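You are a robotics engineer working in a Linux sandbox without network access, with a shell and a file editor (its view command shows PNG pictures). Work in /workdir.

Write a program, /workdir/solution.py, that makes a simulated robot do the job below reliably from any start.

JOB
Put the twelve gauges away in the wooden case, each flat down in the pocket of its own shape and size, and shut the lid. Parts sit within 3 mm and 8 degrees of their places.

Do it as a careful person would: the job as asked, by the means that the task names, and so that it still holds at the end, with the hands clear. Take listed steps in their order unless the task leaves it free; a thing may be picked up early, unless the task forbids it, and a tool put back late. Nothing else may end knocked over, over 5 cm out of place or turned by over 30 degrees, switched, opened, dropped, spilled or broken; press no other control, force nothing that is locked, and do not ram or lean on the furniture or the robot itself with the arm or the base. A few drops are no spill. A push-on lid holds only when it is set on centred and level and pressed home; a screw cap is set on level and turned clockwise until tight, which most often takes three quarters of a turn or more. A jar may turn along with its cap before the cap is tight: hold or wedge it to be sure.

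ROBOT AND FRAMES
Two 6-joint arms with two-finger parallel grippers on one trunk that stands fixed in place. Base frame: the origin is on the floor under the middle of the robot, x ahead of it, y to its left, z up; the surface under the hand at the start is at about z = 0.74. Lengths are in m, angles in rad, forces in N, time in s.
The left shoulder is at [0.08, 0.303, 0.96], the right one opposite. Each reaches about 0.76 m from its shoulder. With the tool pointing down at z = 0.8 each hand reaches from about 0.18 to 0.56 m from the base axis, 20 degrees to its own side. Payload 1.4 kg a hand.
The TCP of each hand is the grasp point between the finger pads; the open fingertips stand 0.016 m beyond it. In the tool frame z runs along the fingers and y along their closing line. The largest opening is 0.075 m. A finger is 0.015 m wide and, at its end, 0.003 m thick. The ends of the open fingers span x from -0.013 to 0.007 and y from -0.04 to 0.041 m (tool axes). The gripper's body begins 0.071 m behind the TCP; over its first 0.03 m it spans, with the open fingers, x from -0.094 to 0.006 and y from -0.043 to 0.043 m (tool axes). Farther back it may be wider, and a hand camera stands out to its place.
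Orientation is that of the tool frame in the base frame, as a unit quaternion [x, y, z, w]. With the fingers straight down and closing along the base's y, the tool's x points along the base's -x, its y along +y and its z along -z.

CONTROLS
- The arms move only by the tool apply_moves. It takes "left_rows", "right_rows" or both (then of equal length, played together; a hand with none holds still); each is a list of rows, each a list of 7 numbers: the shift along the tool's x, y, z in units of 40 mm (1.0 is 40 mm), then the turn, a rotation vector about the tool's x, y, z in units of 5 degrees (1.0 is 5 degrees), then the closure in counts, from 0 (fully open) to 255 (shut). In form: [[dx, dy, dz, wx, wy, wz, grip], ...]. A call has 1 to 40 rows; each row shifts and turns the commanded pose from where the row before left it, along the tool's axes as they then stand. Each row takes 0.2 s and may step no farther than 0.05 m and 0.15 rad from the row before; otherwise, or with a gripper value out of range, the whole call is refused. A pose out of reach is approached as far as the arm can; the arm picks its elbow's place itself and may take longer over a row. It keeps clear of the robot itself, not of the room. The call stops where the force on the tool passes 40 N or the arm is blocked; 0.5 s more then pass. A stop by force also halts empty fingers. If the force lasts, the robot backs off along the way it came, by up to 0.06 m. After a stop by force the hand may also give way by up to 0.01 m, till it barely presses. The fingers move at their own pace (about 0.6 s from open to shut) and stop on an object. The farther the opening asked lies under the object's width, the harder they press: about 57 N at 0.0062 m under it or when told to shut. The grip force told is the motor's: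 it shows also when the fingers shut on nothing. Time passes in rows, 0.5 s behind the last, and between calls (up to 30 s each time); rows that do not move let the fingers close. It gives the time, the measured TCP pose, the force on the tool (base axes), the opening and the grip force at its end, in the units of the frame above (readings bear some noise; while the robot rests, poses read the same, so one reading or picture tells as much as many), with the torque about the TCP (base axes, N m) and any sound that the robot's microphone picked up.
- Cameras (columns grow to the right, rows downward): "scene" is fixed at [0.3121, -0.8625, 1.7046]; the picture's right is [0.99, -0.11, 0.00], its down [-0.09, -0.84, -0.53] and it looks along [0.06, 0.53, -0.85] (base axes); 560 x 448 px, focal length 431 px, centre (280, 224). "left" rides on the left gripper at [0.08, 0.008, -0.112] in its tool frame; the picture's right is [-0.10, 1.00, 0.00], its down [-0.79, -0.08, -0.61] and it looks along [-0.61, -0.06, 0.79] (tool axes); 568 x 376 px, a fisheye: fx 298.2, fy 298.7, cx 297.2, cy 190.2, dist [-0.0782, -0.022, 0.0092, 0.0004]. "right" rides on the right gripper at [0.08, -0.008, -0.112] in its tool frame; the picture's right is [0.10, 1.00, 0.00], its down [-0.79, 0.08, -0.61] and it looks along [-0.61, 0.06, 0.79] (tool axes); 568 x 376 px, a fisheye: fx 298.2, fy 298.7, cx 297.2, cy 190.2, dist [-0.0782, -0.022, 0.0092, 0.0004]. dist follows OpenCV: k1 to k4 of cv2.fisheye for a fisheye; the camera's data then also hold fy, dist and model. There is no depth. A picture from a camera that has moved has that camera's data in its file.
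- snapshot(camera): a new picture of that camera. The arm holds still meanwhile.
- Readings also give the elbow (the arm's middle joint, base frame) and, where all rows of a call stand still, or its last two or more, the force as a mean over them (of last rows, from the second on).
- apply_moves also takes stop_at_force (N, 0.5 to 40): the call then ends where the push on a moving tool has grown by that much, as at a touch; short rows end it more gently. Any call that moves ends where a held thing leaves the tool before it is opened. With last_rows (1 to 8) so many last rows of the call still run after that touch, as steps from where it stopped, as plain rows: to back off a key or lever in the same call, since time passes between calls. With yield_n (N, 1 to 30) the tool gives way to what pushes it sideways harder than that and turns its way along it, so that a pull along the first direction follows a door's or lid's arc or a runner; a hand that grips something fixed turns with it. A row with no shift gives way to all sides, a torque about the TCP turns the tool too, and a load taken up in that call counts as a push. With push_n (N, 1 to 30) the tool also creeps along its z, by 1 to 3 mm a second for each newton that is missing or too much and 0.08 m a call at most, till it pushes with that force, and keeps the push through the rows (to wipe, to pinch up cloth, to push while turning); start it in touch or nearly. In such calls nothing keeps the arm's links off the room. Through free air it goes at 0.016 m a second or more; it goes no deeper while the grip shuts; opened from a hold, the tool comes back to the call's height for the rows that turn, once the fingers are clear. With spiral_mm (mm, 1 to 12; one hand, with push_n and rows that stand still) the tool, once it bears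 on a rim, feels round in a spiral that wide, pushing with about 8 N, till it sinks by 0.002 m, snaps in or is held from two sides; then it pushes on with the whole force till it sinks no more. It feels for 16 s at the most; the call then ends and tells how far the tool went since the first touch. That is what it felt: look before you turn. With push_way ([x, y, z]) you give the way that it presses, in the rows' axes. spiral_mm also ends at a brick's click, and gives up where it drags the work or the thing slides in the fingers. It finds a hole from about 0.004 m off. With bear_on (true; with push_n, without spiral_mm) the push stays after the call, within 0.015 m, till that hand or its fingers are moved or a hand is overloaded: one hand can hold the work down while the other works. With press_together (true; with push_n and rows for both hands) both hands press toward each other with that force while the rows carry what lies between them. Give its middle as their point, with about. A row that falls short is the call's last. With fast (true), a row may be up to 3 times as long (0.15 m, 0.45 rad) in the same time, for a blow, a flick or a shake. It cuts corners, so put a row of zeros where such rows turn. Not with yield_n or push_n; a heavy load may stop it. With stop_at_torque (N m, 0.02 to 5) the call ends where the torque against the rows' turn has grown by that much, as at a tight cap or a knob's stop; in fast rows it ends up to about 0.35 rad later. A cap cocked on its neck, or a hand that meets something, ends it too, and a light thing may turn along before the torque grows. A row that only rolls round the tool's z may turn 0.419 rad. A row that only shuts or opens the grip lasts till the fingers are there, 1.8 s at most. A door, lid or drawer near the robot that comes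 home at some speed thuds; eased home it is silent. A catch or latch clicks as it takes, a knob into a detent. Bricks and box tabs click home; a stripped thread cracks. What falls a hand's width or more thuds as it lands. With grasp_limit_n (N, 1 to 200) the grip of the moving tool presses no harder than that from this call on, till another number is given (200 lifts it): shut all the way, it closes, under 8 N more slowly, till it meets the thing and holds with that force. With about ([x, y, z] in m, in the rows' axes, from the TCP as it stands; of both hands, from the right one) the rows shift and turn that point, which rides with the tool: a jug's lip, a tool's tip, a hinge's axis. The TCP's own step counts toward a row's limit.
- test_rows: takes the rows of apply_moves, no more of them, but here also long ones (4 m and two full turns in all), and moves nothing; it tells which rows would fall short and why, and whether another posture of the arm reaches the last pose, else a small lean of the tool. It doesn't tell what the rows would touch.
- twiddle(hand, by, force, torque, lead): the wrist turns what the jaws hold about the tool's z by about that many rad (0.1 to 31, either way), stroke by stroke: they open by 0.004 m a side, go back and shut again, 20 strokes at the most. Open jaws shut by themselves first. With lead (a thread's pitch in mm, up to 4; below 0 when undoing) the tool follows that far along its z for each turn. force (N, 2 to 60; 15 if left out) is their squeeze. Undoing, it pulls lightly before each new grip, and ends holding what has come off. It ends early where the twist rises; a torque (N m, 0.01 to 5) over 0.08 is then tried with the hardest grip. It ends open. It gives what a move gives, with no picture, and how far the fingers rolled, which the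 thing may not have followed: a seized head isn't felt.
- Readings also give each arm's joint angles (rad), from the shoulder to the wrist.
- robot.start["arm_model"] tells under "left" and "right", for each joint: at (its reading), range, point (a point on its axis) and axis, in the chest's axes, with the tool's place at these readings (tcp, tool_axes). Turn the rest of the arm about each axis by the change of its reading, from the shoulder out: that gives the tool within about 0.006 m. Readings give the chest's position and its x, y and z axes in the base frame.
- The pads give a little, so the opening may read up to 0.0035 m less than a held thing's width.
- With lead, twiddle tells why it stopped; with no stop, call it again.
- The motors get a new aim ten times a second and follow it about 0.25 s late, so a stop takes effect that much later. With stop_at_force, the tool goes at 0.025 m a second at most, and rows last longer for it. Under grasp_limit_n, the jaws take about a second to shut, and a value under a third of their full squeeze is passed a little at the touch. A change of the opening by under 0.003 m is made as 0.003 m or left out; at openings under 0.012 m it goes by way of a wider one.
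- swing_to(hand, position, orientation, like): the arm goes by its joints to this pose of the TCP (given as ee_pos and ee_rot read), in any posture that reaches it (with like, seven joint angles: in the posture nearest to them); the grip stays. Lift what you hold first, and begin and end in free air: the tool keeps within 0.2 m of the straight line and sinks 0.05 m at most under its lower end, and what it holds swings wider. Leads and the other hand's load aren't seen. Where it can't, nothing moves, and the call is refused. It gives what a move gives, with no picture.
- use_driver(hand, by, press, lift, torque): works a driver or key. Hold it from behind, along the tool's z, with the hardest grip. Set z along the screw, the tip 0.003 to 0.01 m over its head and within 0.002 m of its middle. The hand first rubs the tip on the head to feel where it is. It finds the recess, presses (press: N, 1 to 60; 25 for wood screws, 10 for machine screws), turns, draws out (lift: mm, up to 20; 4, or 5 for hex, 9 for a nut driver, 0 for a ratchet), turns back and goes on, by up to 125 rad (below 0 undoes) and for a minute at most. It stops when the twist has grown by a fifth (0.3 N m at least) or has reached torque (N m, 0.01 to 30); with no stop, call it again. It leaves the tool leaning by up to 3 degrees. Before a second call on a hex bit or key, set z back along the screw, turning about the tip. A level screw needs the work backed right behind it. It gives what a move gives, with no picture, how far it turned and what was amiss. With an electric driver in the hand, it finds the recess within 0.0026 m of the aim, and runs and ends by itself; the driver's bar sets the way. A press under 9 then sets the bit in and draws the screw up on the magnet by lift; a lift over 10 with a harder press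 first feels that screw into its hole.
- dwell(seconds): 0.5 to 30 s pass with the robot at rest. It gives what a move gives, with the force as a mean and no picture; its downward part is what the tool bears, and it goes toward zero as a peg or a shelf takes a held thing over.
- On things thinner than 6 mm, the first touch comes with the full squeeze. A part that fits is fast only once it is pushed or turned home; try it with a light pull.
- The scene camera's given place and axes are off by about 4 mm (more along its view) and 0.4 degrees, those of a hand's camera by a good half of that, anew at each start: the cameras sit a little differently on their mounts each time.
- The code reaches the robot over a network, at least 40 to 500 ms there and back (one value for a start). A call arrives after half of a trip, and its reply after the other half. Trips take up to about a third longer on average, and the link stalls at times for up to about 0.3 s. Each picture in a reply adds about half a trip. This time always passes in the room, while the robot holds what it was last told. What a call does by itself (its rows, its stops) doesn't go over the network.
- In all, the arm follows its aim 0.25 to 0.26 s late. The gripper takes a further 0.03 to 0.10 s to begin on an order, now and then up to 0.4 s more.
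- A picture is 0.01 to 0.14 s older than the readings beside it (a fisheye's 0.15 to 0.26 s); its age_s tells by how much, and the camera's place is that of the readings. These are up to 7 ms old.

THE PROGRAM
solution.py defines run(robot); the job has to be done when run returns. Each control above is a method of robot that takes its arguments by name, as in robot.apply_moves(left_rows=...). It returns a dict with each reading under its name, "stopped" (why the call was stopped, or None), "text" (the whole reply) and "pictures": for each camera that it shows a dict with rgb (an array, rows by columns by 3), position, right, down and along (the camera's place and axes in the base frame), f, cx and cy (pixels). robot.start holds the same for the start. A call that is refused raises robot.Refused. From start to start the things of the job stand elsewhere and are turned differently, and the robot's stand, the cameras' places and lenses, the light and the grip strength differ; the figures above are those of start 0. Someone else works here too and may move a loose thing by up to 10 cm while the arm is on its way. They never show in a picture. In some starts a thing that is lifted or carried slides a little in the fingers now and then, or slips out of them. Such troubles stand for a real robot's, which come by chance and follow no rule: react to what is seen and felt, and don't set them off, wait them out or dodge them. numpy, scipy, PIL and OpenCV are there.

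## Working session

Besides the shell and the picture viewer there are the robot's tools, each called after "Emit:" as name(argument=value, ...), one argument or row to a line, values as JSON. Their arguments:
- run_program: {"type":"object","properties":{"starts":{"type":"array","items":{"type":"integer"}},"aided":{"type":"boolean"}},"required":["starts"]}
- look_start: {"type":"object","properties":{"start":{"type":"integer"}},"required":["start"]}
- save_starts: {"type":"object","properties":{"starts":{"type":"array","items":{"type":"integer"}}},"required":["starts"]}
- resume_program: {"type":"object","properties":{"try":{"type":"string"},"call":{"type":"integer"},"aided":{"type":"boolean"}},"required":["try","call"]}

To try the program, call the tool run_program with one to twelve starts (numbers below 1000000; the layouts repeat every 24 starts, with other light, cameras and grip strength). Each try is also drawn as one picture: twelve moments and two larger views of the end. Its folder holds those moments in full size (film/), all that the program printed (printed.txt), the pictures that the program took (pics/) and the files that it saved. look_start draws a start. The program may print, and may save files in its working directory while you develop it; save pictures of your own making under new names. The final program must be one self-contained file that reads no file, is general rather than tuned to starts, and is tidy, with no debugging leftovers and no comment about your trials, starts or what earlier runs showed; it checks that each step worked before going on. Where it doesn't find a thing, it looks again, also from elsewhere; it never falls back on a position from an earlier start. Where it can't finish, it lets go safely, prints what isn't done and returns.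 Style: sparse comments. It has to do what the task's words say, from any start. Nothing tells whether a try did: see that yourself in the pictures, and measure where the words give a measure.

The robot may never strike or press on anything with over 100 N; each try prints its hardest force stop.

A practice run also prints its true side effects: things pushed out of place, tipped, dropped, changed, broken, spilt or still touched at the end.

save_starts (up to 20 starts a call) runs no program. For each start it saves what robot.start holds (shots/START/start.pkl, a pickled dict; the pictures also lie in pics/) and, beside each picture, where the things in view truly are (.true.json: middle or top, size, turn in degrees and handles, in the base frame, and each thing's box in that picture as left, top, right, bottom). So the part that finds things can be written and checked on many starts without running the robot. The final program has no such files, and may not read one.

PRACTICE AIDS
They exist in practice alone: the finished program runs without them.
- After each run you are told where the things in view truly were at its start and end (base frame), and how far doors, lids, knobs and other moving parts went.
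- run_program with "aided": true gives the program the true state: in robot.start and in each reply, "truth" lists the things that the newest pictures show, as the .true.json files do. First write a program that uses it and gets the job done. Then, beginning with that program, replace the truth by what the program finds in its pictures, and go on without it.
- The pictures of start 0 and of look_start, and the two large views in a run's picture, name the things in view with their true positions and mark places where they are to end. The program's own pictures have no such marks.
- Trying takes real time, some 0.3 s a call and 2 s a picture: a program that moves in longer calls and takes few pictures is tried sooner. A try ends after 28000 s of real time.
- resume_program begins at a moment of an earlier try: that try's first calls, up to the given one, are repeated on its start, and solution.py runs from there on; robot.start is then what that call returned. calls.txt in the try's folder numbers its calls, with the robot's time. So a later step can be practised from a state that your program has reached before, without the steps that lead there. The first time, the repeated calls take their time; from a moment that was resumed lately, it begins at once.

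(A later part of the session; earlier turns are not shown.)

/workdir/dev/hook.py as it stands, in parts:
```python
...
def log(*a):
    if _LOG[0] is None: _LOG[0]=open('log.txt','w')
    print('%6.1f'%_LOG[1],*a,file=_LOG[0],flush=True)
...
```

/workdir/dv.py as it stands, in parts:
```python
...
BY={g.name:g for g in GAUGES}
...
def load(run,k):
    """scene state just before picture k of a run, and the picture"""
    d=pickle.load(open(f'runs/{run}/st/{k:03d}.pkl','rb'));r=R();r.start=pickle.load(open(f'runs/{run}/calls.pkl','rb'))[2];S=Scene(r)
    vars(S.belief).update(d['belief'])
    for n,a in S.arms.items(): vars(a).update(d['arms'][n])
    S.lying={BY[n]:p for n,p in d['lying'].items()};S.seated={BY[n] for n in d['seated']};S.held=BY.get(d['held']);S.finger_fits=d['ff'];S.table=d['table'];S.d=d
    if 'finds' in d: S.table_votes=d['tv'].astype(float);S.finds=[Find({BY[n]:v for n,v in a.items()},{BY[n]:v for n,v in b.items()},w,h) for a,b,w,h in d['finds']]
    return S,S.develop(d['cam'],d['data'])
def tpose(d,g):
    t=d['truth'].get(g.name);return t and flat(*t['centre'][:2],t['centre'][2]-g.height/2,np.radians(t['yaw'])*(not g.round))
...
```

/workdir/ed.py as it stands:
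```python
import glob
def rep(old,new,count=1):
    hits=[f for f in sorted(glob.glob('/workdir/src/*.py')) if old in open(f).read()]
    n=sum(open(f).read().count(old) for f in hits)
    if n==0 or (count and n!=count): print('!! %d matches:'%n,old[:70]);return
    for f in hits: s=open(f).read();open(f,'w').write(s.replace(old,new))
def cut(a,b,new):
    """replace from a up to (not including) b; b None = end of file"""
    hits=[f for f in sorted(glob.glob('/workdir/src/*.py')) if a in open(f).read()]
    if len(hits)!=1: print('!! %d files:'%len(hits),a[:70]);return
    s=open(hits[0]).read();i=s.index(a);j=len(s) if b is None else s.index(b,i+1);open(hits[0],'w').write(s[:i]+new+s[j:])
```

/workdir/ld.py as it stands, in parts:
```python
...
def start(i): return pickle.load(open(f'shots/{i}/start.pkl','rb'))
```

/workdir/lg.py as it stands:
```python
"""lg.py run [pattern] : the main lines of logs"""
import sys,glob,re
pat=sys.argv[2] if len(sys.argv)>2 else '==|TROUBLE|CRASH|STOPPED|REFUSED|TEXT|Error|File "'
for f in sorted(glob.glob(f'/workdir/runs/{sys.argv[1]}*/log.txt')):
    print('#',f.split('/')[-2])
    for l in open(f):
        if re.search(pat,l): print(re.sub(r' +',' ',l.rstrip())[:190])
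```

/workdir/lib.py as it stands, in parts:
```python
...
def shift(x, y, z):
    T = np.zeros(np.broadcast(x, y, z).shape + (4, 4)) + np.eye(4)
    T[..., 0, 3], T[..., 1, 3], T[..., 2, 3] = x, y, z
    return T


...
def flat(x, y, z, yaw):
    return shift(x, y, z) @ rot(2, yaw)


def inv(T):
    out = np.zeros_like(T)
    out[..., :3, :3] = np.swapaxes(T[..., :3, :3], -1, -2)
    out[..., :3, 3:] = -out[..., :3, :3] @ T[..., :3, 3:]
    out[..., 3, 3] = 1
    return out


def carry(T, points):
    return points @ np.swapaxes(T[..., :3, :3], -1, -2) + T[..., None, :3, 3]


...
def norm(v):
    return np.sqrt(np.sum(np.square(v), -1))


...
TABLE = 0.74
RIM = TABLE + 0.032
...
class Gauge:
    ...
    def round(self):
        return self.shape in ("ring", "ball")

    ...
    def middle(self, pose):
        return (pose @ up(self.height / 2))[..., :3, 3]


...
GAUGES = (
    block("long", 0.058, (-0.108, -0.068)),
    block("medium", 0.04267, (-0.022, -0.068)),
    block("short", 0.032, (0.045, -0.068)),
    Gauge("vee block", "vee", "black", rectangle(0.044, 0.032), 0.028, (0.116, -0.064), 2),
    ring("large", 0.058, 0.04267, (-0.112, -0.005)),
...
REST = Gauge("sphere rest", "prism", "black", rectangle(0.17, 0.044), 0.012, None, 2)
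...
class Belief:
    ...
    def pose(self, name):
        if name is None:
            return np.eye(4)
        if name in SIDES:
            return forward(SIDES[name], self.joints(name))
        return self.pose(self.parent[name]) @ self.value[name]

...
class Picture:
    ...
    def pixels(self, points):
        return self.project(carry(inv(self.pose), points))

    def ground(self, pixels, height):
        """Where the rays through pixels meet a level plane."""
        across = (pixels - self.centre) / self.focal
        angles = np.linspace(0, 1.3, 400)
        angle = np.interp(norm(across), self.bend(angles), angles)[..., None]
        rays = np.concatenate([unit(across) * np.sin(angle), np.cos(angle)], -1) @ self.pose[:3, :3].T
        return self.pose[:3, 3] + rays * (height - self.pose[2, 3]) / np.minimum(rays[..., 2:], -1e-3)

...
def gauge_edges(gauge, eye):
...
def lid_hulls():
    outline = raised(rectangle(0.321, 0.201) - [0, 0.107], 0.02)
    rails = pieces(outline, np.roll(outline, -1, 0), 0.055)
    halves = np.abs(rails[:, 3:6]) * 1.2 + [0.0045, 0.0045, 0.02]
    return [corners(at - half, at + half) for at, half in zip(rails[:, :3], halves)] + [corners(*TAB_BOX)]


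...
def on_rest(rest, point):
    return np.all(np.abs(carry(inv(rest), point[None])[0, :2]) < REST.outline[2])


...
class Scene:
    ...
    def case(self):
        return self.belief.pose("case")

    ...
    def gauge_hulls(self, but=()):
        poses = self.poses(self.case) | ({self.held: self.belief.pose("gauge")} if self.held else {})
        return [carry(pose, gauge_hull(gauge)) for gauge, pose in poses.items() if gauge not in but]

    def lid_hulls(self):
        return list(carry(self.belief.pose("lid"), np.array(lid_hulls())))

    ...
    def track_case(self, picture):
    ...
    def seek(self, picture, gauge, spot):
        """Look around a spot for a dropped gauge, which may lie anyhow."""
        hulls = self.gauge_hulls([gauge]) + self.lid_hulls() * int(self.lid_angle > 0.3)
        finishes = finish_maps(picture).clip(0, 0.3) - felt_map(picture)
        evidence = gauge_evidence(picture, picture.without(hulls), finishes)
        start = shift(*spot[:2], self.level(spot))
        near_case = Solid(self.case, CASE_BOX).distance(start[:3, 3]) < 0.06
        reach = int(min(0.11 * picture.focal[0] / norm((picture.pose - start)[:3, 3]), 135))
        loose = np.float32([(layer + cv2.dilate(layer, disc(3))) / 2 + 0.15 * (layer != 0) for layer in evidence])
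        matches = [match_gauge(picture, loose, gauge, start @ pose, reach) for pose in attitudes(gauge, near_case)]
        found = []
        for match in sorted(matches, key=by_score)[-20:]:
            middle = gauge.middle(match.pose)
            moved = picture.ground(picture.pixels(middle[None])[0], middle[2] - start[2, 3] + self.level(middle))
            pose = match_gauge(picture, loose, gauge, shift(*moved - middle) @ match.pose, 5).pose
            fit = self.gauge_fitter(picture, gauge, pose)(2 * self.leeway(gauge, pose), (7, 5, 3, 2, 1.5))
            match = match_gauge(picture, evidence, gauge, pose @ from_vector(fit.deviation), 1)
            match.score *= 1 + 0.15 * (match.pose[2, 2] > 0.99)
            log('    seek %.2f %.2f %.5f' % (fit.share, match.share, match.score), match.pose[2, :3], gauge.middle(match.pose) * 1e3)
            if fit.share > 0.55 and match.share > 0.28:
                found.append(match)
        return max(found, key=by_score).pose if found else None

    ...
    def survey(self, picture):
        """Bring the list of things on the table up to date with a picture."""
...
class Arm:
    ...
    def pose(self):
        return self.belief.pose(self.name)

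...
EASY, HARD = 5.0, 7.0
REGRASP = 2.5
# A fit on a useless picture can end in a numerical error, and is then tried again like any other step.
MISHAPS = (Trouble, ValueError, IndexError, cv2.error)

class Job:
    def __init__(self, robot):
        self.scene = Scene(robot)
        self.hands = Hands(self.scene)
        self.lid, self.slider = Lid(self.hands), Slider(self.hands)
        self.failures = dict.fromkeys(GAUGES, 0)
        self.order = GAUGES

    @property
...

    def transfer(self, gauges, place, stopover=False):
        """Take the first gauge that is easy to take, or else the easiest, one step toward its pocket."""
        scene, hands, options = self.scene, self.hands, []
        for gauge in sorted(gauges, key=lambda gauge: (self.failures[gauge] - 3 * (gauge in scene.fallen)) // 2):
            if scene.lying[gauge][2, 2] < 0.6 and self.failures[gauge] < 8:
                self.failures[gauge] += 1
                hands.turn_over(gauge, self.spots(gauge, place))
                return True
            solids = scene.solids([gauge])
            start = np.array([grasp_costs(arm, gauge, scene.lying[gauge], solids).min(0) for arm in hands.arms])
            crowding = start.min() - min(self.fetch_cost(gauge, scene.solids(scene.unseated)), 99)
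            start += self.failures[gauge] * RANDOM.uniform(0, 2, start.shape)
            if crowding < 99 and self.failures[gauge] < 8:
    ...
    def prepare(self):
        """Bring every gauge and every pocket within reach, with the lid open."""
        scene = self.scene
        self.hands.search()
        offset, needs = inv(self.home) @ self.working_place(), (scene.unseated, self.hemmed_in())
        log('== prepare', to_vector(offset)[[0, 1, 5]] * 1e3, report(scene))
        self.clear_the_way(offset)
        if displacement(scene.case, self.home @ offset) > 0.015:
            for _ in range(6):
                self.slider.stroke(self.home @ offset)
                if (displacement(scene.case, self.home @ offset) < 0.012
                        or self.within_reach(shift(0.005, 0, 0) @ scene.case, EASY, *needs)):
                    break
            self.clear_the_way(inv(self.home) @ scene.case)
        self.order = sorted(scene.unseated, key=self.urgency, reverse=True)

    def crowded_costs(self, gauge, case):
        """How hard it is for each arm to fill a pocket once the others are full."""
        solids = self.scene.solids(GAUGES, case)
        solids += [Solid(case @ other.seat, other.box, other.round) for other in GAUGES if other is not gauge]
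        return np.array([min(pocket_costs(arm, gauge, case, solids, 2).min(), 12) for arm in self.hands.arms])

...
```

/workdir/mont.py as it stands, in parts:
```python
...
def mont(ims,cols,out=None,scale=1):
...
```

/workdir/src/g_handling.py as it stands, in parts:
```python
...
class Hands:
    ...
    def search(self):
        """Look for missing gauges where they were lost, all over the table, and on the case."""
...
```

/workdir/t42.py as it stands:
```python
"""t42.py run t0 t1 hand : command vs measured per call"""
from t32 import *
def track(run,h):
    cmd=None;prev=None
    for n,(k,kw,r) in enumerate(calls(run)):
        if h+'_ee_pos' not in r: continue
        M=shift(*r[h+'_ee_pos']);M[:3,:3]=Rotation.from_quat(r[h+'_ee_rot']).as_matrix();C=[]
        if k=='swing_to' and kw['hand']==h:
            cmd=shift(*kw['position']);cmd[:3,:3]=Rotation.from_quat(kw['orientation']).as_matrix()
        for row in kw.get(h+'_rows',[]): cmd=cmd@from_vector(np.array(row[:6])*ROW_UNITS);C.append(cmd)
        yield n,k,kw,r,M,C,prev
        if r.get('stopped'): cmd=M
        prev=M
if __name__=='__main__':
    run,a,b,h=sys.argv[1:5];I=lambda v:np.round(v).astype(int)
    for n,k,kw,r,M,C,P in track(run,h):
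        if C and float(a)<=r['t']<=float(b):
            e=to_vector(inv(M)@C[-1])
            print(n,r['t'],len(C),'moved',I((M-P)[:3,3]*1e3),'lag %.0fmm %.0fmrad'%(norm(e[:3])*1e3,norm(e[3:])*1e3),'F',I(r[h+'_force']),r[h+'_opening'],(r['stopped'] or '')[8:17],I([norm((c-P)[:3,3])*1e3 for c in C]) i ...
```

```bash
cd /workdir && cat > e11.py <<'EOF'
from ed import *
rep("""        self.order = GAUGES
""","""        self.order, self.pressing = GAUGES, set()
""")
rep("""REGRASP = 2.5
""","""REGRASP = 2.5
PATIENCE = 12
""")
rep("self.failures[gauge] < 8","self.failures[gauge] < PATIENCE",2)
rep("""        for gauge in sorted(gauges, key=lambda gauge: (self.failures[gauge] - 3 * (gauge in scene.fallen)) // 2):
""","""        for gauge in sorted(gauges, key=self.rank):
""")
rep("""    def transfer(self, gauges, place, stopover=False):""","""    def rank(self, gauge):
        \"\"\"Fallen gauges go first and troublesome ones last, unless their neighbours would then shut them out.\"\"\"
        return (max(self.failures[gauge] - 6 * (gauge in self.pressing), 0) - 3 * (gauge in self.scene.fallen)) // 2

    def transfer(self, gauges, place, stopover=False):""")
rep("""        self.order = sorted(scene.unseated, key=self.urgency, reverse=True)
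""","""        self.order = sorted(scene.unseated, key=self.urgency, reverse=True)
        self.pressing = {gauge for gauge in self.order if self.crowded_costs(gauge, scene.case).min() > HARD}
""")
EOF
python3 e11.py; grep -l "seek" t*.py; cat t54.py; cat dv.py; cat lib.py | head -60
```

```text
t39.py
from t42 import *
run,a,b,h=sys.argv[1:5];I=lambda v:np.round(v).astype(int)
for n,k,kw,r,M,C,P in track(run,h):
    if float(a)<=r['t']<=float(b):
        t=[t for t in r.get('truth') or [] if 'lid' in t['name']]
        print(n,r['t'],k,len(C),I(M[:3,3]*1e3),M[:3,2].round(2).tolist(),C and I((C[-1]-M)[:3,3]*1e3),'F',I(r[h+'_force']),r[h+'_opening'],t and {k:v for k,v in t[0].items() if k in('now',)})

import os;os.environ['OPENBLAS_NUM_THREADS']='1'
from lib import *;from mont import mont
import pickle,glob,sys,time
cv2.setNumThreads(1);np.set_printoptions(linewidth=200,suppress=True,precision=1)
BY={g.name:g for g in GAUGES}
try: BY[REST.name]=REST
except NameError: pass
class R: pass
def load(run,k):
    """scene state just before picture k of a run, and the picture"""
    d=pickle.load(open(f'runs/{run}/st/{k:03d}.pkl','rb'));r=R();r.start=pickle.load(open(f'runs/{run}/calls.pkl','rb'))[2];S=Scene(r)
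    vars(S.belief).update(d['belief'])
    for n,a in S.arms.items(): vars(a).update(d['arms'][n])
    S.lying={BY[n]:p for n,p in d['lying'].items()};S.seated={BY[n] for n in d['seated']};S.held=BY.get(d['held']);S.finger_fits=d['ff'];S.table=d['table'];S.d=d
    if 'finds' in d: S.table_votes=d['tv'].astype(float);S.finds=[Find({BY[n]:v for n,v in a.items()},{BY[n]:v for n,v in b.items()},w,h) for a,b,w,h in d['finds']]
    return S,S.develop(d['cam'],d['data'])
def tpose(d,g):
    t=d['truth'].get(g.name);return t and flat(*t['centre'][:2],t['centre'][2]-g.height/2,np.radians(t['yaw'])*(not g.round))
def crop(p,P,g,half=70,z=4,draw=True,gamma=.6):
    c=p.pixels((P@up(g.height/2))[None,:3,3])[0];M=np.array([[z,0,z*(half-c[0])],[0,z,z*(half-c[1])]])
    im=cv2.warpAffine((255*(p.rgb.clip(0,255)/255)**gamma).astype(np.uint8),M,(int(2*half*z),)*2,flags=cv2.INTER_CUBIC)[...,::-1].copy()
    if draw:
        for q in p.pixels(carry(P,gauge_edges(g,(inv(P)@p.pose)[:3,3])[:,:3])): cv2.circle(im,np.round(M@[*q,1]).astype(int),1,(0,255,0),-1)
    return im
def npics(run): return len(glob.glob(f'runs/{run}/st/*.pkl'))
if __name__=='__main__':
    ims=[]
    for a in sys.argv[1:]:
        if '_' in a: run=a;continue
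        S,p=load(run,int(a));im=p.rgb.clip(0,255).astype(np.uint8)[...,::-1].copy();cv2.putText(im,run+' '+a,(4,14),0,.45,(0,255,255));ims.append(im)
    mont(ims,min(3,len(ims)),'v/m.png')
"""Put twelve gauges into their pockets in the wooden case and shut the lid."""

import contextlib
import copy
import functools
import itertools
from dataclasses import dataclass

import cv2
import numpy as np
from scipy.optimize import least_squares, linear_sum_assignment
from scipy.sparse.csgraph import dijkstra
from scipy.spatial.transform import Rotation

RANDOM = np.random.default_rng(0)


class Trouble(Exception):
    """A step did not work out; the caller may look again and retry."""


# ---------------------------------------------------------------- frames

def rot(axis, angle):
    angle = np.asarray(angle, float)
    i, j = (axis + 1) % 3, (axis + 2) % 3
    T = np.zeros(angle.shape + (4, 4))
    T[..., axis, axis] = T[..., 3, 3] = 1
    T[..., i, i] = T[..., j, j] = np.cos(angle)
    T[..., j, i] = np.sin(angle)
    T[..., i, j] = -T[..., j, i]
    return T


def shift(x, y, z):
    T = np.zeros(np.broadcast(x, y, z).shape + (4, 4)) + np.eye(4)
    T[..., 0, 3], T[..., 1, 3], T[..., 2, 3] = x, y, z
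    return T


def up(height):
    return shift(0, 0, height)


def flat(x, y, z, yaw):
    return shift(x, y, z) @ rot(2, yaw)


def inv(T):
    out = np.zeros_like(T)
    out[..., :3, :3] = np.swapaxes(T[..., :3, :3], -1, -2)
    out[..., :3, 3:] = -out[..., :3, :3] @ T[..., :3, 3:]
    out[..., 3, 3] = 1
    return out


def carry(T, points):
    return points @ np.swapaxes(T[..., :3, :3], -1, -2) + T[..., None, :3, 3]
```

```bash
cd /workdir && python3 lg.py 019 'TROUBLE|== seek|turn over' | grep -v "cannot be slid" | cut -c1-135
```

```text
# 019_start77
 182.0 TROUBLE the angle gauge is not where it was @prepare>clear_the_way>transfer>pick>take
 549.7 TROUBLE out of reach @slide_home>stroke>go>park>travel>send
 688.4 TROUBLE stopped in row 6 (left hand): the held thing left the tool; the comman @<lambda>>stow>transfer>set_down>lower>approach>s
 695.2 == seek short gauge block False
 702.8 == seek short gauge block False
 713.9 TROUBLE the short gauge block is not where it was @<lambda>>stow>transfer>pick>take
 723.5 == seek short gauge block False
 729.2 == seek short gauge block False
1161.5 TROUBLE the large master sphere is not to be seen @<lambda>>stow>transfer>pick>take
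1176.0 == seek short gauge block False
1182.2 == seek short gauge block (np.float64(1.0), array([ 2.5, -2.8, 0. ]))
1195.2 == seek large master sphere False
1203.0 == seek large master sphere False
1277.3 == seek large master sphere False
1284.4 == seek large master sphere False
1401.0 == seek large master sphere False
1406.4 == seek large master sphere False
# 019_start84
 47.9 TROUBLE the case has not come any nearer to its goal @prepare>stroke
 417.0 TROUBLE stopped in row 7 (left hand): the held thing left the tool; the comman @<lambda>>stow>transfer>pick>take>follow>send
 422.4 == seek hexagon gauge (np.float64(1.0), array([1.9, 0.9, 0. ]))
# 019_start85
# 019_start86
 350.7 TROUBLE the long gauge block is not where it was @<lambda>>stow>transfer>pick>take
 808.6 TROUBLE the vee block is not to be seen @<lambda>>stow>transfer>pick>take
 817.1 == seek vee block False
 824.0 == seek vee block False
 870.7 == seek vee block (np.float64(1.0), array([ 3.4, 2.9, -0. ]))
1000.2 TROUBLE the vee block is not to be seen @<lambda>>stow>transfer>pick>take
1015.3 == seek vee block (np.float64(-0.0), array([-0.5, -1.2, -2. ]))
1015.3 == turn over vee block [ 0. 1. -0.] False 33 9.681205402879286
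1030.5 TROUBLE the vee block is not to be seen @<lambda>>stow>transfer>turn_over>take
1047.6 == seek vee block (np.float64(1.0), array([0.5, 0.6, 0. ]))
# 019_start87
 45.0 TROUBLE stopped in row 7 (right hand): the held thing left the tool; the comma @prepare>clear_the_way>transfer>pick>take>follow>s
 49.1 == seek angle gauge (np.float64(1.0), array([-1.4, 2.1, -0. ]))
 353.6 TROUBLE the medium master sphere is not to be seen @<lambda>>stow>transfer>pick>take
 360.0 == seek medium master sphere (np.float64(1.0), array([-15.3, -25.5, -0.5]))
# 019_start88
 626.8 TROUBLE stopped in row 6 (right hand): the held thing left the tool; the comma @<lambda>>stow>transfer>insert>carry_to>go>travel
 631.7 == seek small ring gauge (np.float64(1.0), array([-2. , 0.5, 0. ]))
 669.4 TROUBLE stopped in row 13 (right hand): the held thing left the tool; the comm @<lambda>>stow>transfer>insert>lower>approach>sen
 679.9 == seek small ring gauge (np.float64(1.0), array([-0.4, 0.3, -0.1]))
# 019_start89
 346.5 TROUBLE stopped in row 5 (left hand): the held thing left the tool; the comman @<lambda>>stow>transfer>insert>carry_to>go>travel
 351.5 == seek short gauge block False
 356.9 == seek short gauge block False
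 378.8 TROUBLE the short gauge block is not to be seen @<lambda>>stow>transfer>pick>take
 385.4 == seek short gauge block (np.float64(-0.0), array([-1.2, -1.9, -0. ]))
 385.4 == turn over short gauge block [ 1. 0. -0.] True 20 0.5133740685208145
 426.9 == seek short gauge block (np.float64(1.0), array([ 0.7, -1.5, 0. ]))
# 019_start90
 373.6 TROUBLE stopped in row 10 (right hand): the held thing left the tool; the comm @<lambda>>stow>transfer>insert>carry_to>go>travel
 379.1 == seek vee block (np.float64(1.0), array([ 1.5, -0.4, 0. ]))
 567.8 TROUBLE stopped in row 19 (left hand): the held thing left the tool; the comma @<lambda>>stow>transfer>insert>carry_to>go>travel
 571.5 == seek long gauge block (np.float64(1.0), array([-2.1, -0. , 3.1]))
# 019_start91
 275.1 TROUBLE stopped in row 9 (right hand): the held thing left the tool; the comma @<lambda>>stow>transfer>insert>carry_to>go>travel
 286.5 == seek long gauge block (np.float64(1.0), array([2.1, 0.1, 0. ]))
 311.9 TROUBLE stopped in row 7 (left hand): the held thing left the tool; the comman @<lambda>>stow>transfer>pick>take>follow>send
 321.4 == seek long gauge block (np.float64(1.0), array([ 3.1, -0.8, 0. ]))
 443.0 TROUBLE stopped in row 3 (right hand): the force on the tool passed its limit @<lambda>>stow>transfer>pick>take>look_from>go>tra
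 778.0 TROUBLE the hexagon gauge is turned another way @<lambda>>stow>transfer>pick>take
 886.2 TROUBLE stopped in row 7 (right hand): the held thing left the tool; the comma @<lambda>>stow>transfer>pick>take>follow>send
 898.0 == seek angle gauge (np.float64(-0.0), array([-0. , 2.9, -0. ]))
 898.0 == turn over angle gauge [ 0. 1. -0.] True 25 1.177209506068746
 955.0 == seek angle gauge (np.float64(0.0), array([ 2.1, -2.1, 0. ]))
 955.0 == turn over angle gauge [1. 0. 0.] True 17 1.179241395500111
1011.7 == seek angle gauge (np.float64(1.0), array([-0.7, 1. , 0. ]))
# 019_start92
 721.5 TROUBLE the hand does not get to its place @<lambda>>stow>transfer>pick>take>close_in
 962.8 TROUBLE the large master sphere is not to be seen @<lambda>>stow>transfer>pick>take
 967.8 == seek large master sphere False
 973.6 == seek large master sphere False
# 019_start93
 304.8 TROUBLE the large ring gauge is not to be seen @<lambda>>stow>transfer>pick>take
 312.6 == seek large ring gauge False
 319.0 == seek large ring gauge (np.float64(1.0), array([1.2, 3.8, 0. ]))
# 019_start94
 868.5 TROUBLE the hexagon gauge is not where it was @<lambda>>stow>transfer>pick>take
```

```bash
cd /workdir && ls -d runs/0*/st | sed 's/_start.*//' | uniq -c; df -h . | tail -1; python3 build.py >/dev/null; cat build.py; cat > t59.py <<'EOF'
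from dv import *
import re
rows=[]
for f in sorted(glob.glob('runs/01[5-9]*/log.txt')):
    run=f.split('/')[1]
    if not os.path.exists(f'runs/{run}/st'): continue
    c=[]
    for l in open(f):
        m=re.search(r' pic (\d+)',l)
        if m: k=int(m.group(1));c=[]
        if '    seek' in l: c.append([float(x) for x in re.findall(r'-?\d+\.\d*',l)][1:])
        m=re.search(r'== seek ([a-z ]+) (False|\()',l)
        if m:
            g=BY[m.group(1)];d=pickle.load(open(f'runs/{run}/st/{k:03d}.pkl','rb'));t=d['truth'].get(g.name)
            if t: rows.append((run,k,g.name,t,c))
pickle.dump(rows,open('v/seek.pkl','wb'))
for run,k,n,t,c in rows:
    c=np.array(c)
    if c.shape[1]!=9: continue
    ok=norm(c[:,6:9]-np.array(t['centre'])*1e3)<7
    b=c[:,2].argmax();f=(c[:,2]*c[:,0]).argmax()
    print(run[-10:],k,n[:12],'size',np.round(np.array(t['size'])*1e3).astype(int),'| best',ok[b],c[b,:2].round(2).tolist(),c[b,5],'| prod',ok[f],c[f,:2].round(2).tolist(),c[f,5], 'ok any',ok.any())
EOF
python3 t59.py
```

```text
      6 runs/014
      8 runs/015
     10 runs/016
     12 runs/017
     12 runs/019
/dev/vda        252G   11G   71G  13% /
import glob,sys,symtable,builtins
def text(extra=()): return '\n\n'.join(open(f).read() for f in sorted(glob.glob('/workdir/src/*.py'))+list(extra))
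def check(src):
    top=symtable.symtable(src,'s','exec');known={s.get_name() for s in top.get_symbols() if s.is_assigned() or s.is_imported() or s.is_namespace()}|set(dir(builtins));used=set()
    def walk(t):
        for s in t.get_symbols():
            if s.is_global() and s.is_referenced():
                used.add(s.get_name())
                if s.get_name() not in known: print('UNDEFINED',s.get_name(),'in',t.get_name())
        for c in t.get_children(): walk(c)
    walk(top);return known-set(dir(builtins))-used
if __name__=='__main__':
    open('/workdir/lib.py','w').write(text())
    s=text(sys.argv[1:]);check(s);open('/workdir/solution.py','w').write(s)
015_start0 100 hexagon gaug size [36 42 24] | best False [0.73, 0.22] 0.8 | prod False [0.73, 0.22] 0.8 ok any False
015_start0 101 hexagon gaug size [36 42 24] | best False [0.69, 0.33] 1.0 | prod False [0.69, 0.33] 1.0 ok any False
15_start19 96 vee block size [44 32 28] | best True [0.77, 0.47] 0.0 | prod True [0.77, 0.47] 0.0 ok any True
15_start19 105 vee block size [44 32 28] | best False [0.99, 0.56] 1.0 | prod False [0.99, 0.56] 1.0 ok any False
15_start19 217 hexagon gaug size [36 42 24] | best False [0.87, 0.41] 1.0 | prod False [0.91, 0.38] 1.0 ok any False
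015_start2 70 large ring g size [58 58 24] | best True [0.86, 0.41] 1.0 | prod True [0.86, 0.41] 1.0 ok any True
015_start3 111 long gauge b size [58 24 24] | best False [0.84, 0.34] 1.0 | prod False [0.84, 0.34] 1.0 ok any False
015_start5 133 medium gauge size [43 24 24] | best True [0.91, 0.43] 1.0 | prod True [0.91, 0.43] 1.0 ok any True
016_start1 62 short gauge  size [32 24 24] | best False [0.82, 0.36] 1.0 | prod False [0.82, 0.36] 1.0 ok any True
16_start15 44 medium maste size [35 35 35] | best True [0.53, 0.25] 1.0 | prod True [0.56, 0.25] 1.0 ok any True
16_start15 45 medium maste size [35 35 35] | best False [0.53, 0.23] 1.0 | prod False [0.53, 0.23] 1.0 ok any False
16_start15 69 medium maste size [35 35 35] | best True [0.94, 0.47] 1.0 | prod True [0.94, 0.47] 1.0 ok any True
16_start15 70 hexagon gaug size [36 42 24] | best True [0.92, 0.5] 1.0 | prod True [0.92, 0.5] 1.0 ok any True
016_start4 66 large ring g size [58 58 24] | best True [0.85, 0.41] 1.0 | prod True [0.85, 0.41] 1.0 ok any True
16_start43 30 medium gauge size [43 24 24] | best False [0.68, 0.16] 1.0 | prod False [0.77, 0.15] 1.0 ok any True
016_start9 46 long gauge b size [58 24 24] | best True [0.55, 0.23] 1.0 | prod True [0.59, 0.25] 1.0 ok any True
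016_start9 47 long gauge b size [58 24 24] | best True [0.93, 0.4] 1.0 | prod True [0.93, 0.4] 1.0 ok any True
17_start56 13 vee block size [44 32 28] | best True [0.99, 0.48] 1.0 | prod True [0.99, 0.48] 1.0 ok any True
17_start56 29 long gauge b size [58 24 24] | best True [0.71, 0.22] 1.0 | prod True [0.71, 0.22] 1.0 ok any True
17_start56 30 long gauge b size [58 24 24] | best True [0.8, 0.27] 1.0 | prod True [0.8, 0.27] 1.0 ok any True
17_start68 93 small master size [28 28 28] | best False [1.0, 0.57] 1.0 | prod False [1.0, 0.57] 1.0 ok any False
19_start77 67 short gauge  size [32 24 24] | best True [0.68, 0.14] 1.0 | prod True [0.68, 0.14] 1.0 ok any True
19_start77 68 short gauge  size [32 24 24] | best True [0.86, 0.27] 1.0 | prod True [0.86, 0.27] 1.0 ok any True
19_start77 70 short gauge  size [32 24 24] | best True [0.68, 0.13] 1.0 | prod True [0.68, 0.13] 1.0 ok any True
19_start77 71 short gauge  size [32 24 24] | best True [0.85, 0.2] 1.0 | prod True [0.85, 0.2] 1.0 ok any True
19_start77 117 short gauge  size [32 24 24] | best True [0.62, 0.15] 1.0 | prod True [0.62, 0.15] 1.0 ok any True
19_start77 118 short gauge  size [32 24 24] | best True [0.96, 0.55] 1.0 | prod True [0.96, 0.55] 1.0 ok any True
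19_start77 119 large master size [43 43 43] | best False [0.5, 0.08] 1.0 | prod False [0.5, 0.08] 1.0 ok any False
19_start77 120 large master size [43 43 43] | best False [0.5, 0.3] 1.0 | prod False [0.5, 0.3] 1.0 ok any False
19_start77 128 large master size [43 43 43] | best False [0.5, 0.24] 1.0 | prod False [0.5, 0.24] 1.0 ok any False
19_start77 129 large master size [43 43 43] | best False [0.47, 0.08] 1.0 | prod False [0.47, 0.08] 1.0 ok any False
19_start77 140 large master size [43 43 43] | best False [0.53, 0.1] 1.0 | prod False [0.53, 0.1] 1.0 ok any False
19_start77 141 large master size [43 43 43] | best False [0.53, 0.08] 1.0 | prod False [0.53, 0.08] 1.0 ok any False
19_start84 47 hexagon gaug size [36 42 24] | best True [0.82, 0.51] 1.0 | prod True [0.85, 0.5] 1.0 ok any True
19_start86 77 vee block size [44 32 28] | best False [0.18, 0.11] -0.0 | prod False [0.31, 0.11] -1.0 ok any False
19_start86 78 vee block size [44 32 28] | best False [0.67, 0.05] 0.0 | prod False [0.67, 0.05] 0.0 ok any False
19_start86 84 vee block size [44 32 28] | best True [0.85, 0.46] 1.0 | prod True [0.94, 0.44] 1.0 ok any True
19_start86 97 vee block size [44 32 28] | best True [0.76, 0.38] -0.0 | prod True [1.0, 0.39] 1.0 ok any True
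19_start86 99 vee block size [44 32 28] | best True [0.92, 0.43] 1.0 | prod True [0.92, 0.43] 1.0 ok any True
19_start87 8 angle gauge size [52 24 24] | best True [0.83, 0.48] 1.0 | prod True [0.83, 0.48] 1.0 ok any True
19_start87 41 medium maste size [35 35 35] | best False [0.94, 0.43] 1.0 | prod False [0.94, 0.43] 1.0 ok any False
19_start88 72 small ring g size [36 36 24] | best True [0.85, 0.45] 1.0 | prod True [0.85, 0.45] 1.0 ok any True
19_start88 78 small ring g size [36 36 24] | best True [0.74, 0.36] 1.0 | prod True [0.74, 0.36] 1.0 ok any True
19_start89 39 short gauge  size [32 24 24] | best False [0.44, 0.01] 1.0 | prod False [0.44, 0.01] 1.0 ok any False
19_start89 40 short gauge  size [32 24 24] | best False [0.79, 0.06] 1.0 | prod False [0.79, 0.06] 1.0 ok any False
19_start89 44 short gauge  size [32 24 24] | best True [0.91, 0.45] -0.0 | prod True [0.91, 0.45] -0.0 ok any True
19_start89 48 short gauge  size [32 24 24] | best True [0.92, 0.52] 1.0 | prod True [0.96, 0.52] 1.0 ok any True
19_start90 42 vee block size [44 32 28] | best False [0.77, 0.32] 1.0 | prod False [0.8, 0.32] 1.0 ok any False
19_start90 66 long gauge b size [58 24 24] | best True [0.84, 0.44] 1.0 | prod True [0.84, 0.44] 1.0 ok any True
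19_start91 31 long gauge b size [58 24 24] | best False [0.97, 0.48] 1.0 | prod False [0.97, 0.48] 1.0 ok any True
19_start91 35 long gauge b size [58 24 24] | best False [0.81, 0.36] 1.0 | prod False [0.81, 0.36] 1.0 ok any False
19_start91 98 angle gauge size [52 24 24] | best False [1.0, 0.6] -0.0 | prod False [1.0, 0.6] -0.0 ok any False
19_start91 102 angle gauge size [52 24 24] | best False [0.92, 0.54] 0.0 | prod False [0.96, 0.54] 0.0 ok any True
19_start91 107 angle gauge size [52 24 24] | best False [0.87, 0.53] 1.0 | prod False [0.87, 0.53] 1.0 ok any True
19_start92 114 large master size [43 43 43] | best False [0.16, 0.0] 1.0 | prod False [0.16, 0.0] 1.0 ok any False
19_start92 115 large master size [43 43 43] | best False [0.38, 0.05] 1.0 | prod False [0.38, 0.05] 1.0 ok any False
19_start93 29 large ring g size [58 58 24] | best False [0.69, 0.27] 1.0 | prod False [0.72, 0.26] 1.0 ok any False
19_start93 30 large ring g size [58 58 24] | best False [0.81, 0.29] 1.0 | prod False [0.85, 0.29] 1.0 ok any False
```

```bash
cd /workdir && cat > e12.py <<'EOF'
from ed import *
rep("match.score *= 1 + 0.15 * (match.pose[2, 2] > 0.99)","match.score *= fit.share + 0.15 * (match.pose[2, 2] > 0.99)")
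rep("if fit.share > 0.55 and match.share > 0.28:","if fit.share > 0.55 and fit.share * match.share > 0.17:")
EOF
python3 e12.py; python3 build.py; cat > t60.py <<'EOF'
from dv import *
ims=[]
g=BY['large master sphere']
for run,k in (('019_start77',116),('019_start77',120),('019_start92',113),('019_start92',115)):
    S,p=load(run,k);S.track_case(p);d=S.d
    c=d['truth']['gauge case'];TC=flat(*c['centre'][:2],RIM,np.radians(c['yaw']));Q=S.case@inv(TC)@tpose(d,g)
    print(run,k,'true',Q[:3,3]*1e3,'before',g in S.lying and S.lying[g][:3,3]*1e3, 'rest',REST in S.lying and S.lying[REST][:3,3]*1e3,[ (n,t['centre']) for n,t in d['truth'].items() if 'rest' in n])
    S.survey(p)
    print('   after',g in S.lying and S.lying[g][:3,3]*1e3)
    P=S.lying.get(g,Q)
    im=p.rgb.clip(0,255).astype(np.uint8)[...,::-1].copy()
    for q in p.pixels(carry(P,gauge_edges(g,(inv(P)@p.pose)[:3,3])[:,:3])): cv2.circle(im,np.round(q).astype(int),1,(0,255,0),-1)
    ims.append(im)
mont(ims,2,'v/m.png')
EOF
python3 t60.py
```

```text
UNDEFINED log in sits_in_pocket
UNDEFINED true_offset in sits_in_pocket
UNDEFINED log in seek
UNDEFINED log in settle
UNDEFINED log in travel
UNDEFINED log in find_lost
UNDEFINED true_offset in find_lost
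UNDEFINED log in close_in
UNDEFINED log in take
UNDEFINED log in set_down
UNDEFINED log in turn_over
UNDEFINED log in insert
UNDEFINED log in press_down
UNDEFINED log in seek_pocket
UNDEFINED true_offset in seek_pocket
UNDEFINED log in lead
UNDEFINED log in stroke
UNDEFINED log in drag
UNDEFINED log in stroke
UNDEFINED log in transfer
UNDEFINED report in transfer
UNDEFINED log in prepare
UNDEFINED report in prepare
UNDEFINED log in attempt
UNDEFINED where in attempt
UNDEFINED log in fill
019_start77 116 true [662.6 236.3 751.7] before [679.8 231.3 740. ] rest [644.5 229.7 740. ] [('sphere rest', [0.637, 0.236, 0.746])]
   after [679.8 231.3 740. ]
019_start77 120 true [662.7 236.3 751.7] before [687.1 228.6 740. ] rest [644.5 229.7 740. ] [('sphere rest', [0.637, 0.236, 0.746])]
   after [676.4 223.4 740. ]
019_start92 113 true [527.1 214.3 751.7] before [536.3 200.9 740. ] rest [545.5 212.6 740. ] [('sphere rest', [0.541, 0.219, 0.746])]
   after [536.3 200.9 740. ]
019_start92 115 true [527.2 214.3 751.7] before [551.6 241.5 740. ] rest [545.6 212.6 740. ] [('sphere rest', [0.541, 0.219, 0.746])]
   after [535.3 213.5 740. ]
```

View /workdir/v/m.png

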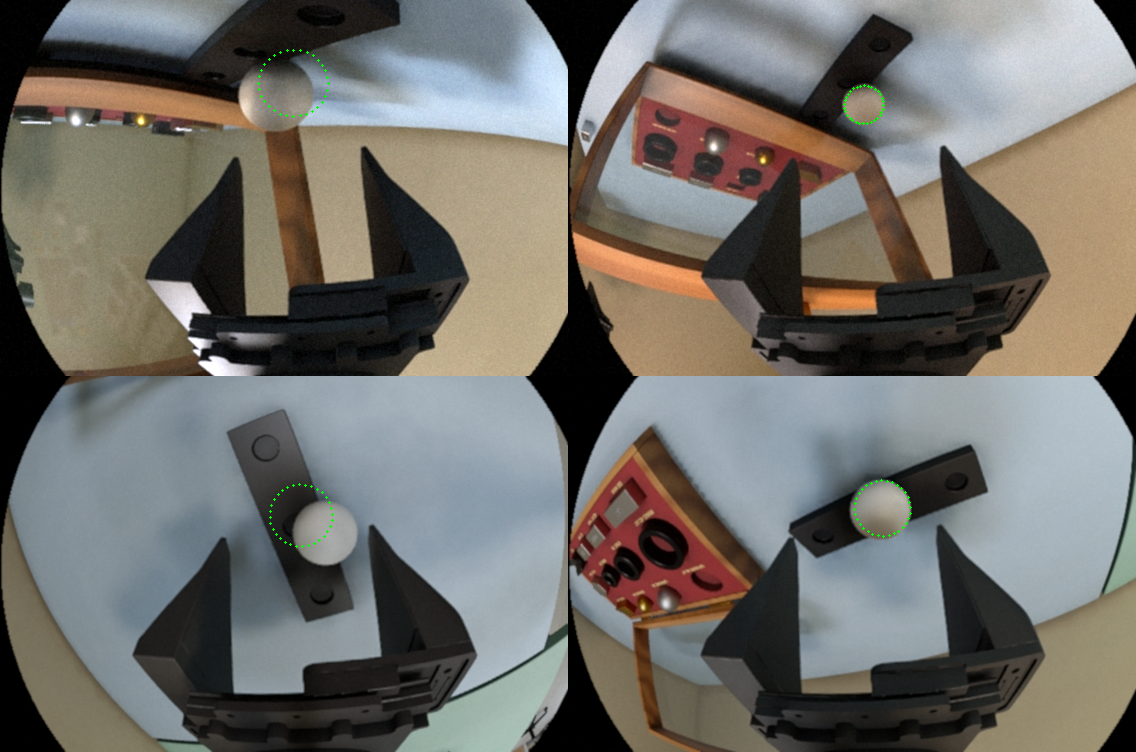

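```bash
cd /workdir && grep -n "on_rest\|^REST" src/*.py; cat > e13.py <<'EOF'
from ed import *
rep("[0, :2]) < REST.outline[2])","[0, :2]) < REST.outline[2] + 0.005)")
EOF
python3 e13.py; python3 build.py >/dev/null; python3 t60.py
```

```text
src/a_geometry.py:202:REST = Gauge("sphere rest", "prism", "black", rectangle(0.17, 0.044), 0.012, None, 2)
src/d_vision2.py:120:def on_rest(rest, point):
src/d_vision2.py:150:            if any(on_rest(thing[0].pose, spot) for thing in rivals if thing[0].gauge is REST):
019_start77 116 true [662.6 236.3 751.7] before [679.8 231.3 740. ] rest [644.5 229.7 740. ] [('sphere rest', [0.637, 0.236, 0.746])]
   after [679.8 231.3 740. ]
019_start77 120 true [662.7 236.3 751.7] before [687.1 228.6 740. ] rest [644.5 229.7 740. ] [('sphere rest', [0.637, 0.236, 0.746])]
   after [676.4 223.4 740. ]
019_start92 113 true [527.1 214.3 751.7] before [536.3 200.9 740. ] rest [545.5 212.6 740. ] [('sphere rest', [0.541, 0.219, 0.746])]
   after [536.3 200.9 740. ]
019_start92 115 true [527.2 214.3 751.7] before [551.6 241.5 740. ] rest [545.6 212.6 740. ] [('sphere rest', [0.541, 0.219, 0.746])]
   after [535.3 213.5 740. ]
```

```bash
cd /workdir && cat > t61.py <<'EOF'
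from dv import *
import lib
g=BY['large master sphere']
_r=lib.recognise
def rr(*a):
    th=_r(*a)
    for t in th: print('     ',[(m.gauge.name[:14],round(float(m.share),2),round(float(m.score),3),(m.pose[:3,3]*1e3).round().astype(int).tolist()) for m in t[:2]])
    return th
lib.recognise=rr
for run,k in (('019_start77',116),('019_start77',120),('019_start92',113),('019_start92',115)):
    S,p=load(run,k);S.track_case(p);print(run,k)
    S.survey(p)
EOF
python3 t61.py
```

```text
019_start77 116
019_start77 120
      [('large master s', 0.51, 0.06, [676, 223, 740])]
019_start92 113
      [('sphere rest', 0.27, 0.095, [544, 211, 740])]
019_start92 115
      [('large master s', 0.27, 0.032, [535, 213, 740])]
```

```bash
cd /workdir && cat > e14.py <<'EOF'
from ed import *
rep("""        hulls = self.gauge_hulls([gauge]) + self.lid_hulls() * int(self.lid_angle > 0.3)
""","""        may_perch = gauge.shape == "ball" and REST in self.lying
        hulls = self.gauge_hulls([gauge] + [REST] * may_perch) + self.lid_hulls() * int(self.lid_angle > 0.3)
""")
rep("""            moved = picture.ground(picture.pixels(middle[None])[0], middle[2] - start[2, 3] + self.level(middle))
""","""            moved, perch = (picture.ground(picture.pixels(middle[None])[0], middle[2] - start[2, 3] + level)
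                            for level in (self.level(middle), TABLE + REST.height))
            if may_perch and on_rest(self.lying[REST], perch):
                moved = perch
""")
EOF
python3 e14.py; python3 build.py >/dev/null; cat > t62.py <<'EOF'
from dv import *
import lib
lib.log=lambda *a:0
for run,k,n,t,c in pickle.load(open('v/seek.pkl','rb')):
    if len(sys.argv)>1 and sys.argv[1] not in n: continue
    g=BY[n]
    try: S,p=load(run,k)
    except Exception as e: print(run,k,'load',repr(e)[:50]);continue
    S.track_case(p);d=S.d
    c=d['truth']['gauge case'];TC=flat(*c['centre'][:2],RIM,np.radians(c['yaw']));Q=(S.case@inv(TC)@shift(*t['centre']))[:3,3]
    P=S.seek(p,g,Q+[0.01,0.01,0])
    print(run,k,n,None if P is None else ((g.middle(P)-Q)*1e3,P[2,2].round(2)))
EOF
python3 t62.py
```

```text
015_start0 100 hexagon gauge None
015_start0 101 hexagon gauge (array([1.2, 0.7, 2. ]), np.float64(1.0))
015_start19 96 vee block (array([6.1, 1.5, 0. ]), np.float64(0.0))
015_start19 105 vee block (array([-2.2, -2. , -0. ]), np.float64(1.0))
015_start19 217 hexagon gauge (array([-1.8,  1.8,  0. ]), np.float64(1.0))
015_start2 70 large ring gauge (array([ 2.2, -2. , -0. ]), np.float64(1.0))
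015_start3 111 long gauge block (array([-3.2,  2.6, -0. ]), np.float64(1.0))
015_start5 133 medium gauge block (array([ 0.5, -1.2, -0. ]), np.float64(1.0))
016_start1 62 short gauge block (array([-1.4,  6.3,  0. ]), np.float64(1.0))
016_start15 44 medium master sphere None
016_start15 45 medium master sphere None
016_start15 69 medium master sphere (array([ 0.9, 10.9,  0.5]), np.float64(1.0))
016_start15 70 hexagon gauge (array([1.3, 3.4, 0. ]), np.float64(1.0))
016_start4 66 large ring gauge (array([ 2.6, -1. , -0. ]), np.float64(1.0))
016_start43 30 medium gauge block None
016_start9 46 long gauge block None
016_start9 47 long gauge block (array([-1., -3., -0.]), np.float64(1.0))
017_start56 13 vee block (array([ 3.4, -2.3, -0. ]), np.float64(1.0))
017_start56 29 long gauge block None
017_start56 30 long gauge block (array([-1.5,  1.8,  0. ]), np.float64(1.0))
017_start68 93 small master sphere (array([ 1.7, -2.8, -0. ]), np.float64(1.0))
019_start77 67 short gauge block None
019_start77 68 short gauge block (array([-2.2,  2.1, -0. ]), np.float64(1.0))
019_start77 70 short gauge block None
019_start77 71 short gauge block (array([-1.8,  2.1, -0. ]), np.float64(1.0))
019_start77 117 short gauge block None
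019_start77 118 short gauge block (array([-2.5,  2.8, -0. ]), np.float64(1.0))
019_start77 119 large master sphere (array([ 3.7, -1.3,  0.2]), np.float64(1.0))
019_start77 120 large master sphere (array([2.2, 0.1, 2.1]), np.float64(1.0))
019_start77 128 large master sphere (array([2.5, 0.2, 1.6]), np.float64(1.0))
019_start77 129 large master sphere (array([ 5.9, -1.4,  1.4]), np.float64(1.0))
019_start77 140 large master sphere (array([3.8, 3.4, 0.4]), np.float64(1.0))
019_start77 141 large master sphere (array([4.8, 2.9, 0.4]), np.float64(1.0))
019_start84 47 hexagon gauge (array([-1.9, -0.9, -0. ]), np.float64(1.0))
019_start86 77 vee block None
019_start86 78 vee block None
019_start86 84 vee block (array([-3.3, -2.9,  0. ]), np.float64(1.0))
019_start86 97 vee block (array([-0. , -0.5, -0. ]), np.float64(1.0))
019_start86 99 vee block (array([-0.5, -0.6, -0. ]), np.float64(1.0))
019_start87 8 angle gauge (array([ 1.4, -2.1,  0. ]), np.float64(1.0))
019_start87 41 medium master sphere (array([15.3, 25.5,  0.5]), np.float64(1.0))
019_start88 72 small ring gauge (array([ 2. , -0.5, -0. ]), np.float64(1.0))
019_start88 78 small ring gauge (array([ 0.2, -0.4,  0.2]), np.float64(1.0))
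019_start89 39 short gauge block None
019_start89 40 short gauge block None
019_start89 44 short gauge block (array([1.2, 1.9, 0. ]), np.float64(-0.0))
019_start89 48 short gauge block (array([-0.7,  1.4, -0. ]), np.float64(1.0))
019_start90 42 vee block (array([-1.5,  0.4, -0. ]), np.float64(1.0))
019_start90 66 long gauge block (array([ 2.1,  0. , -3. ]), np.float64(1.0))
019_start91 31 long gauge block (array([-2.1, -0.1, -0. ]), np.float64(1.0))
019_start91 35 long gauge block (array([-3.1,  0.8, -0. ]), np.float64(1.0))
019_start91 98 angle gauge (array([ 0. , -2.9,  0. ]), np.float64(-0.0))
019_start91 102 angle gauge (array([-2.1,  2.1, -0. ]), np.float64(0.0))
019_start91 107 angle gauge (array([ 0.7, -1. , -0. ]), np.float64(1.0))
019_start92 114 large master sphere (array([-3.8, -0.4,  0.5]), np.float64(1.0))
019_start92 115 large master sphere (array([-2.5,  1.8,  1.7]), np.float64(1.0))
019_start93 29 large ring gauge (array([-2.5, -3.1, -0. ]), np.float64(1.0))
019_start93 30 large ring gauge (array([-1.3, -3.8, -0. ]), np.float64(1.0))
```

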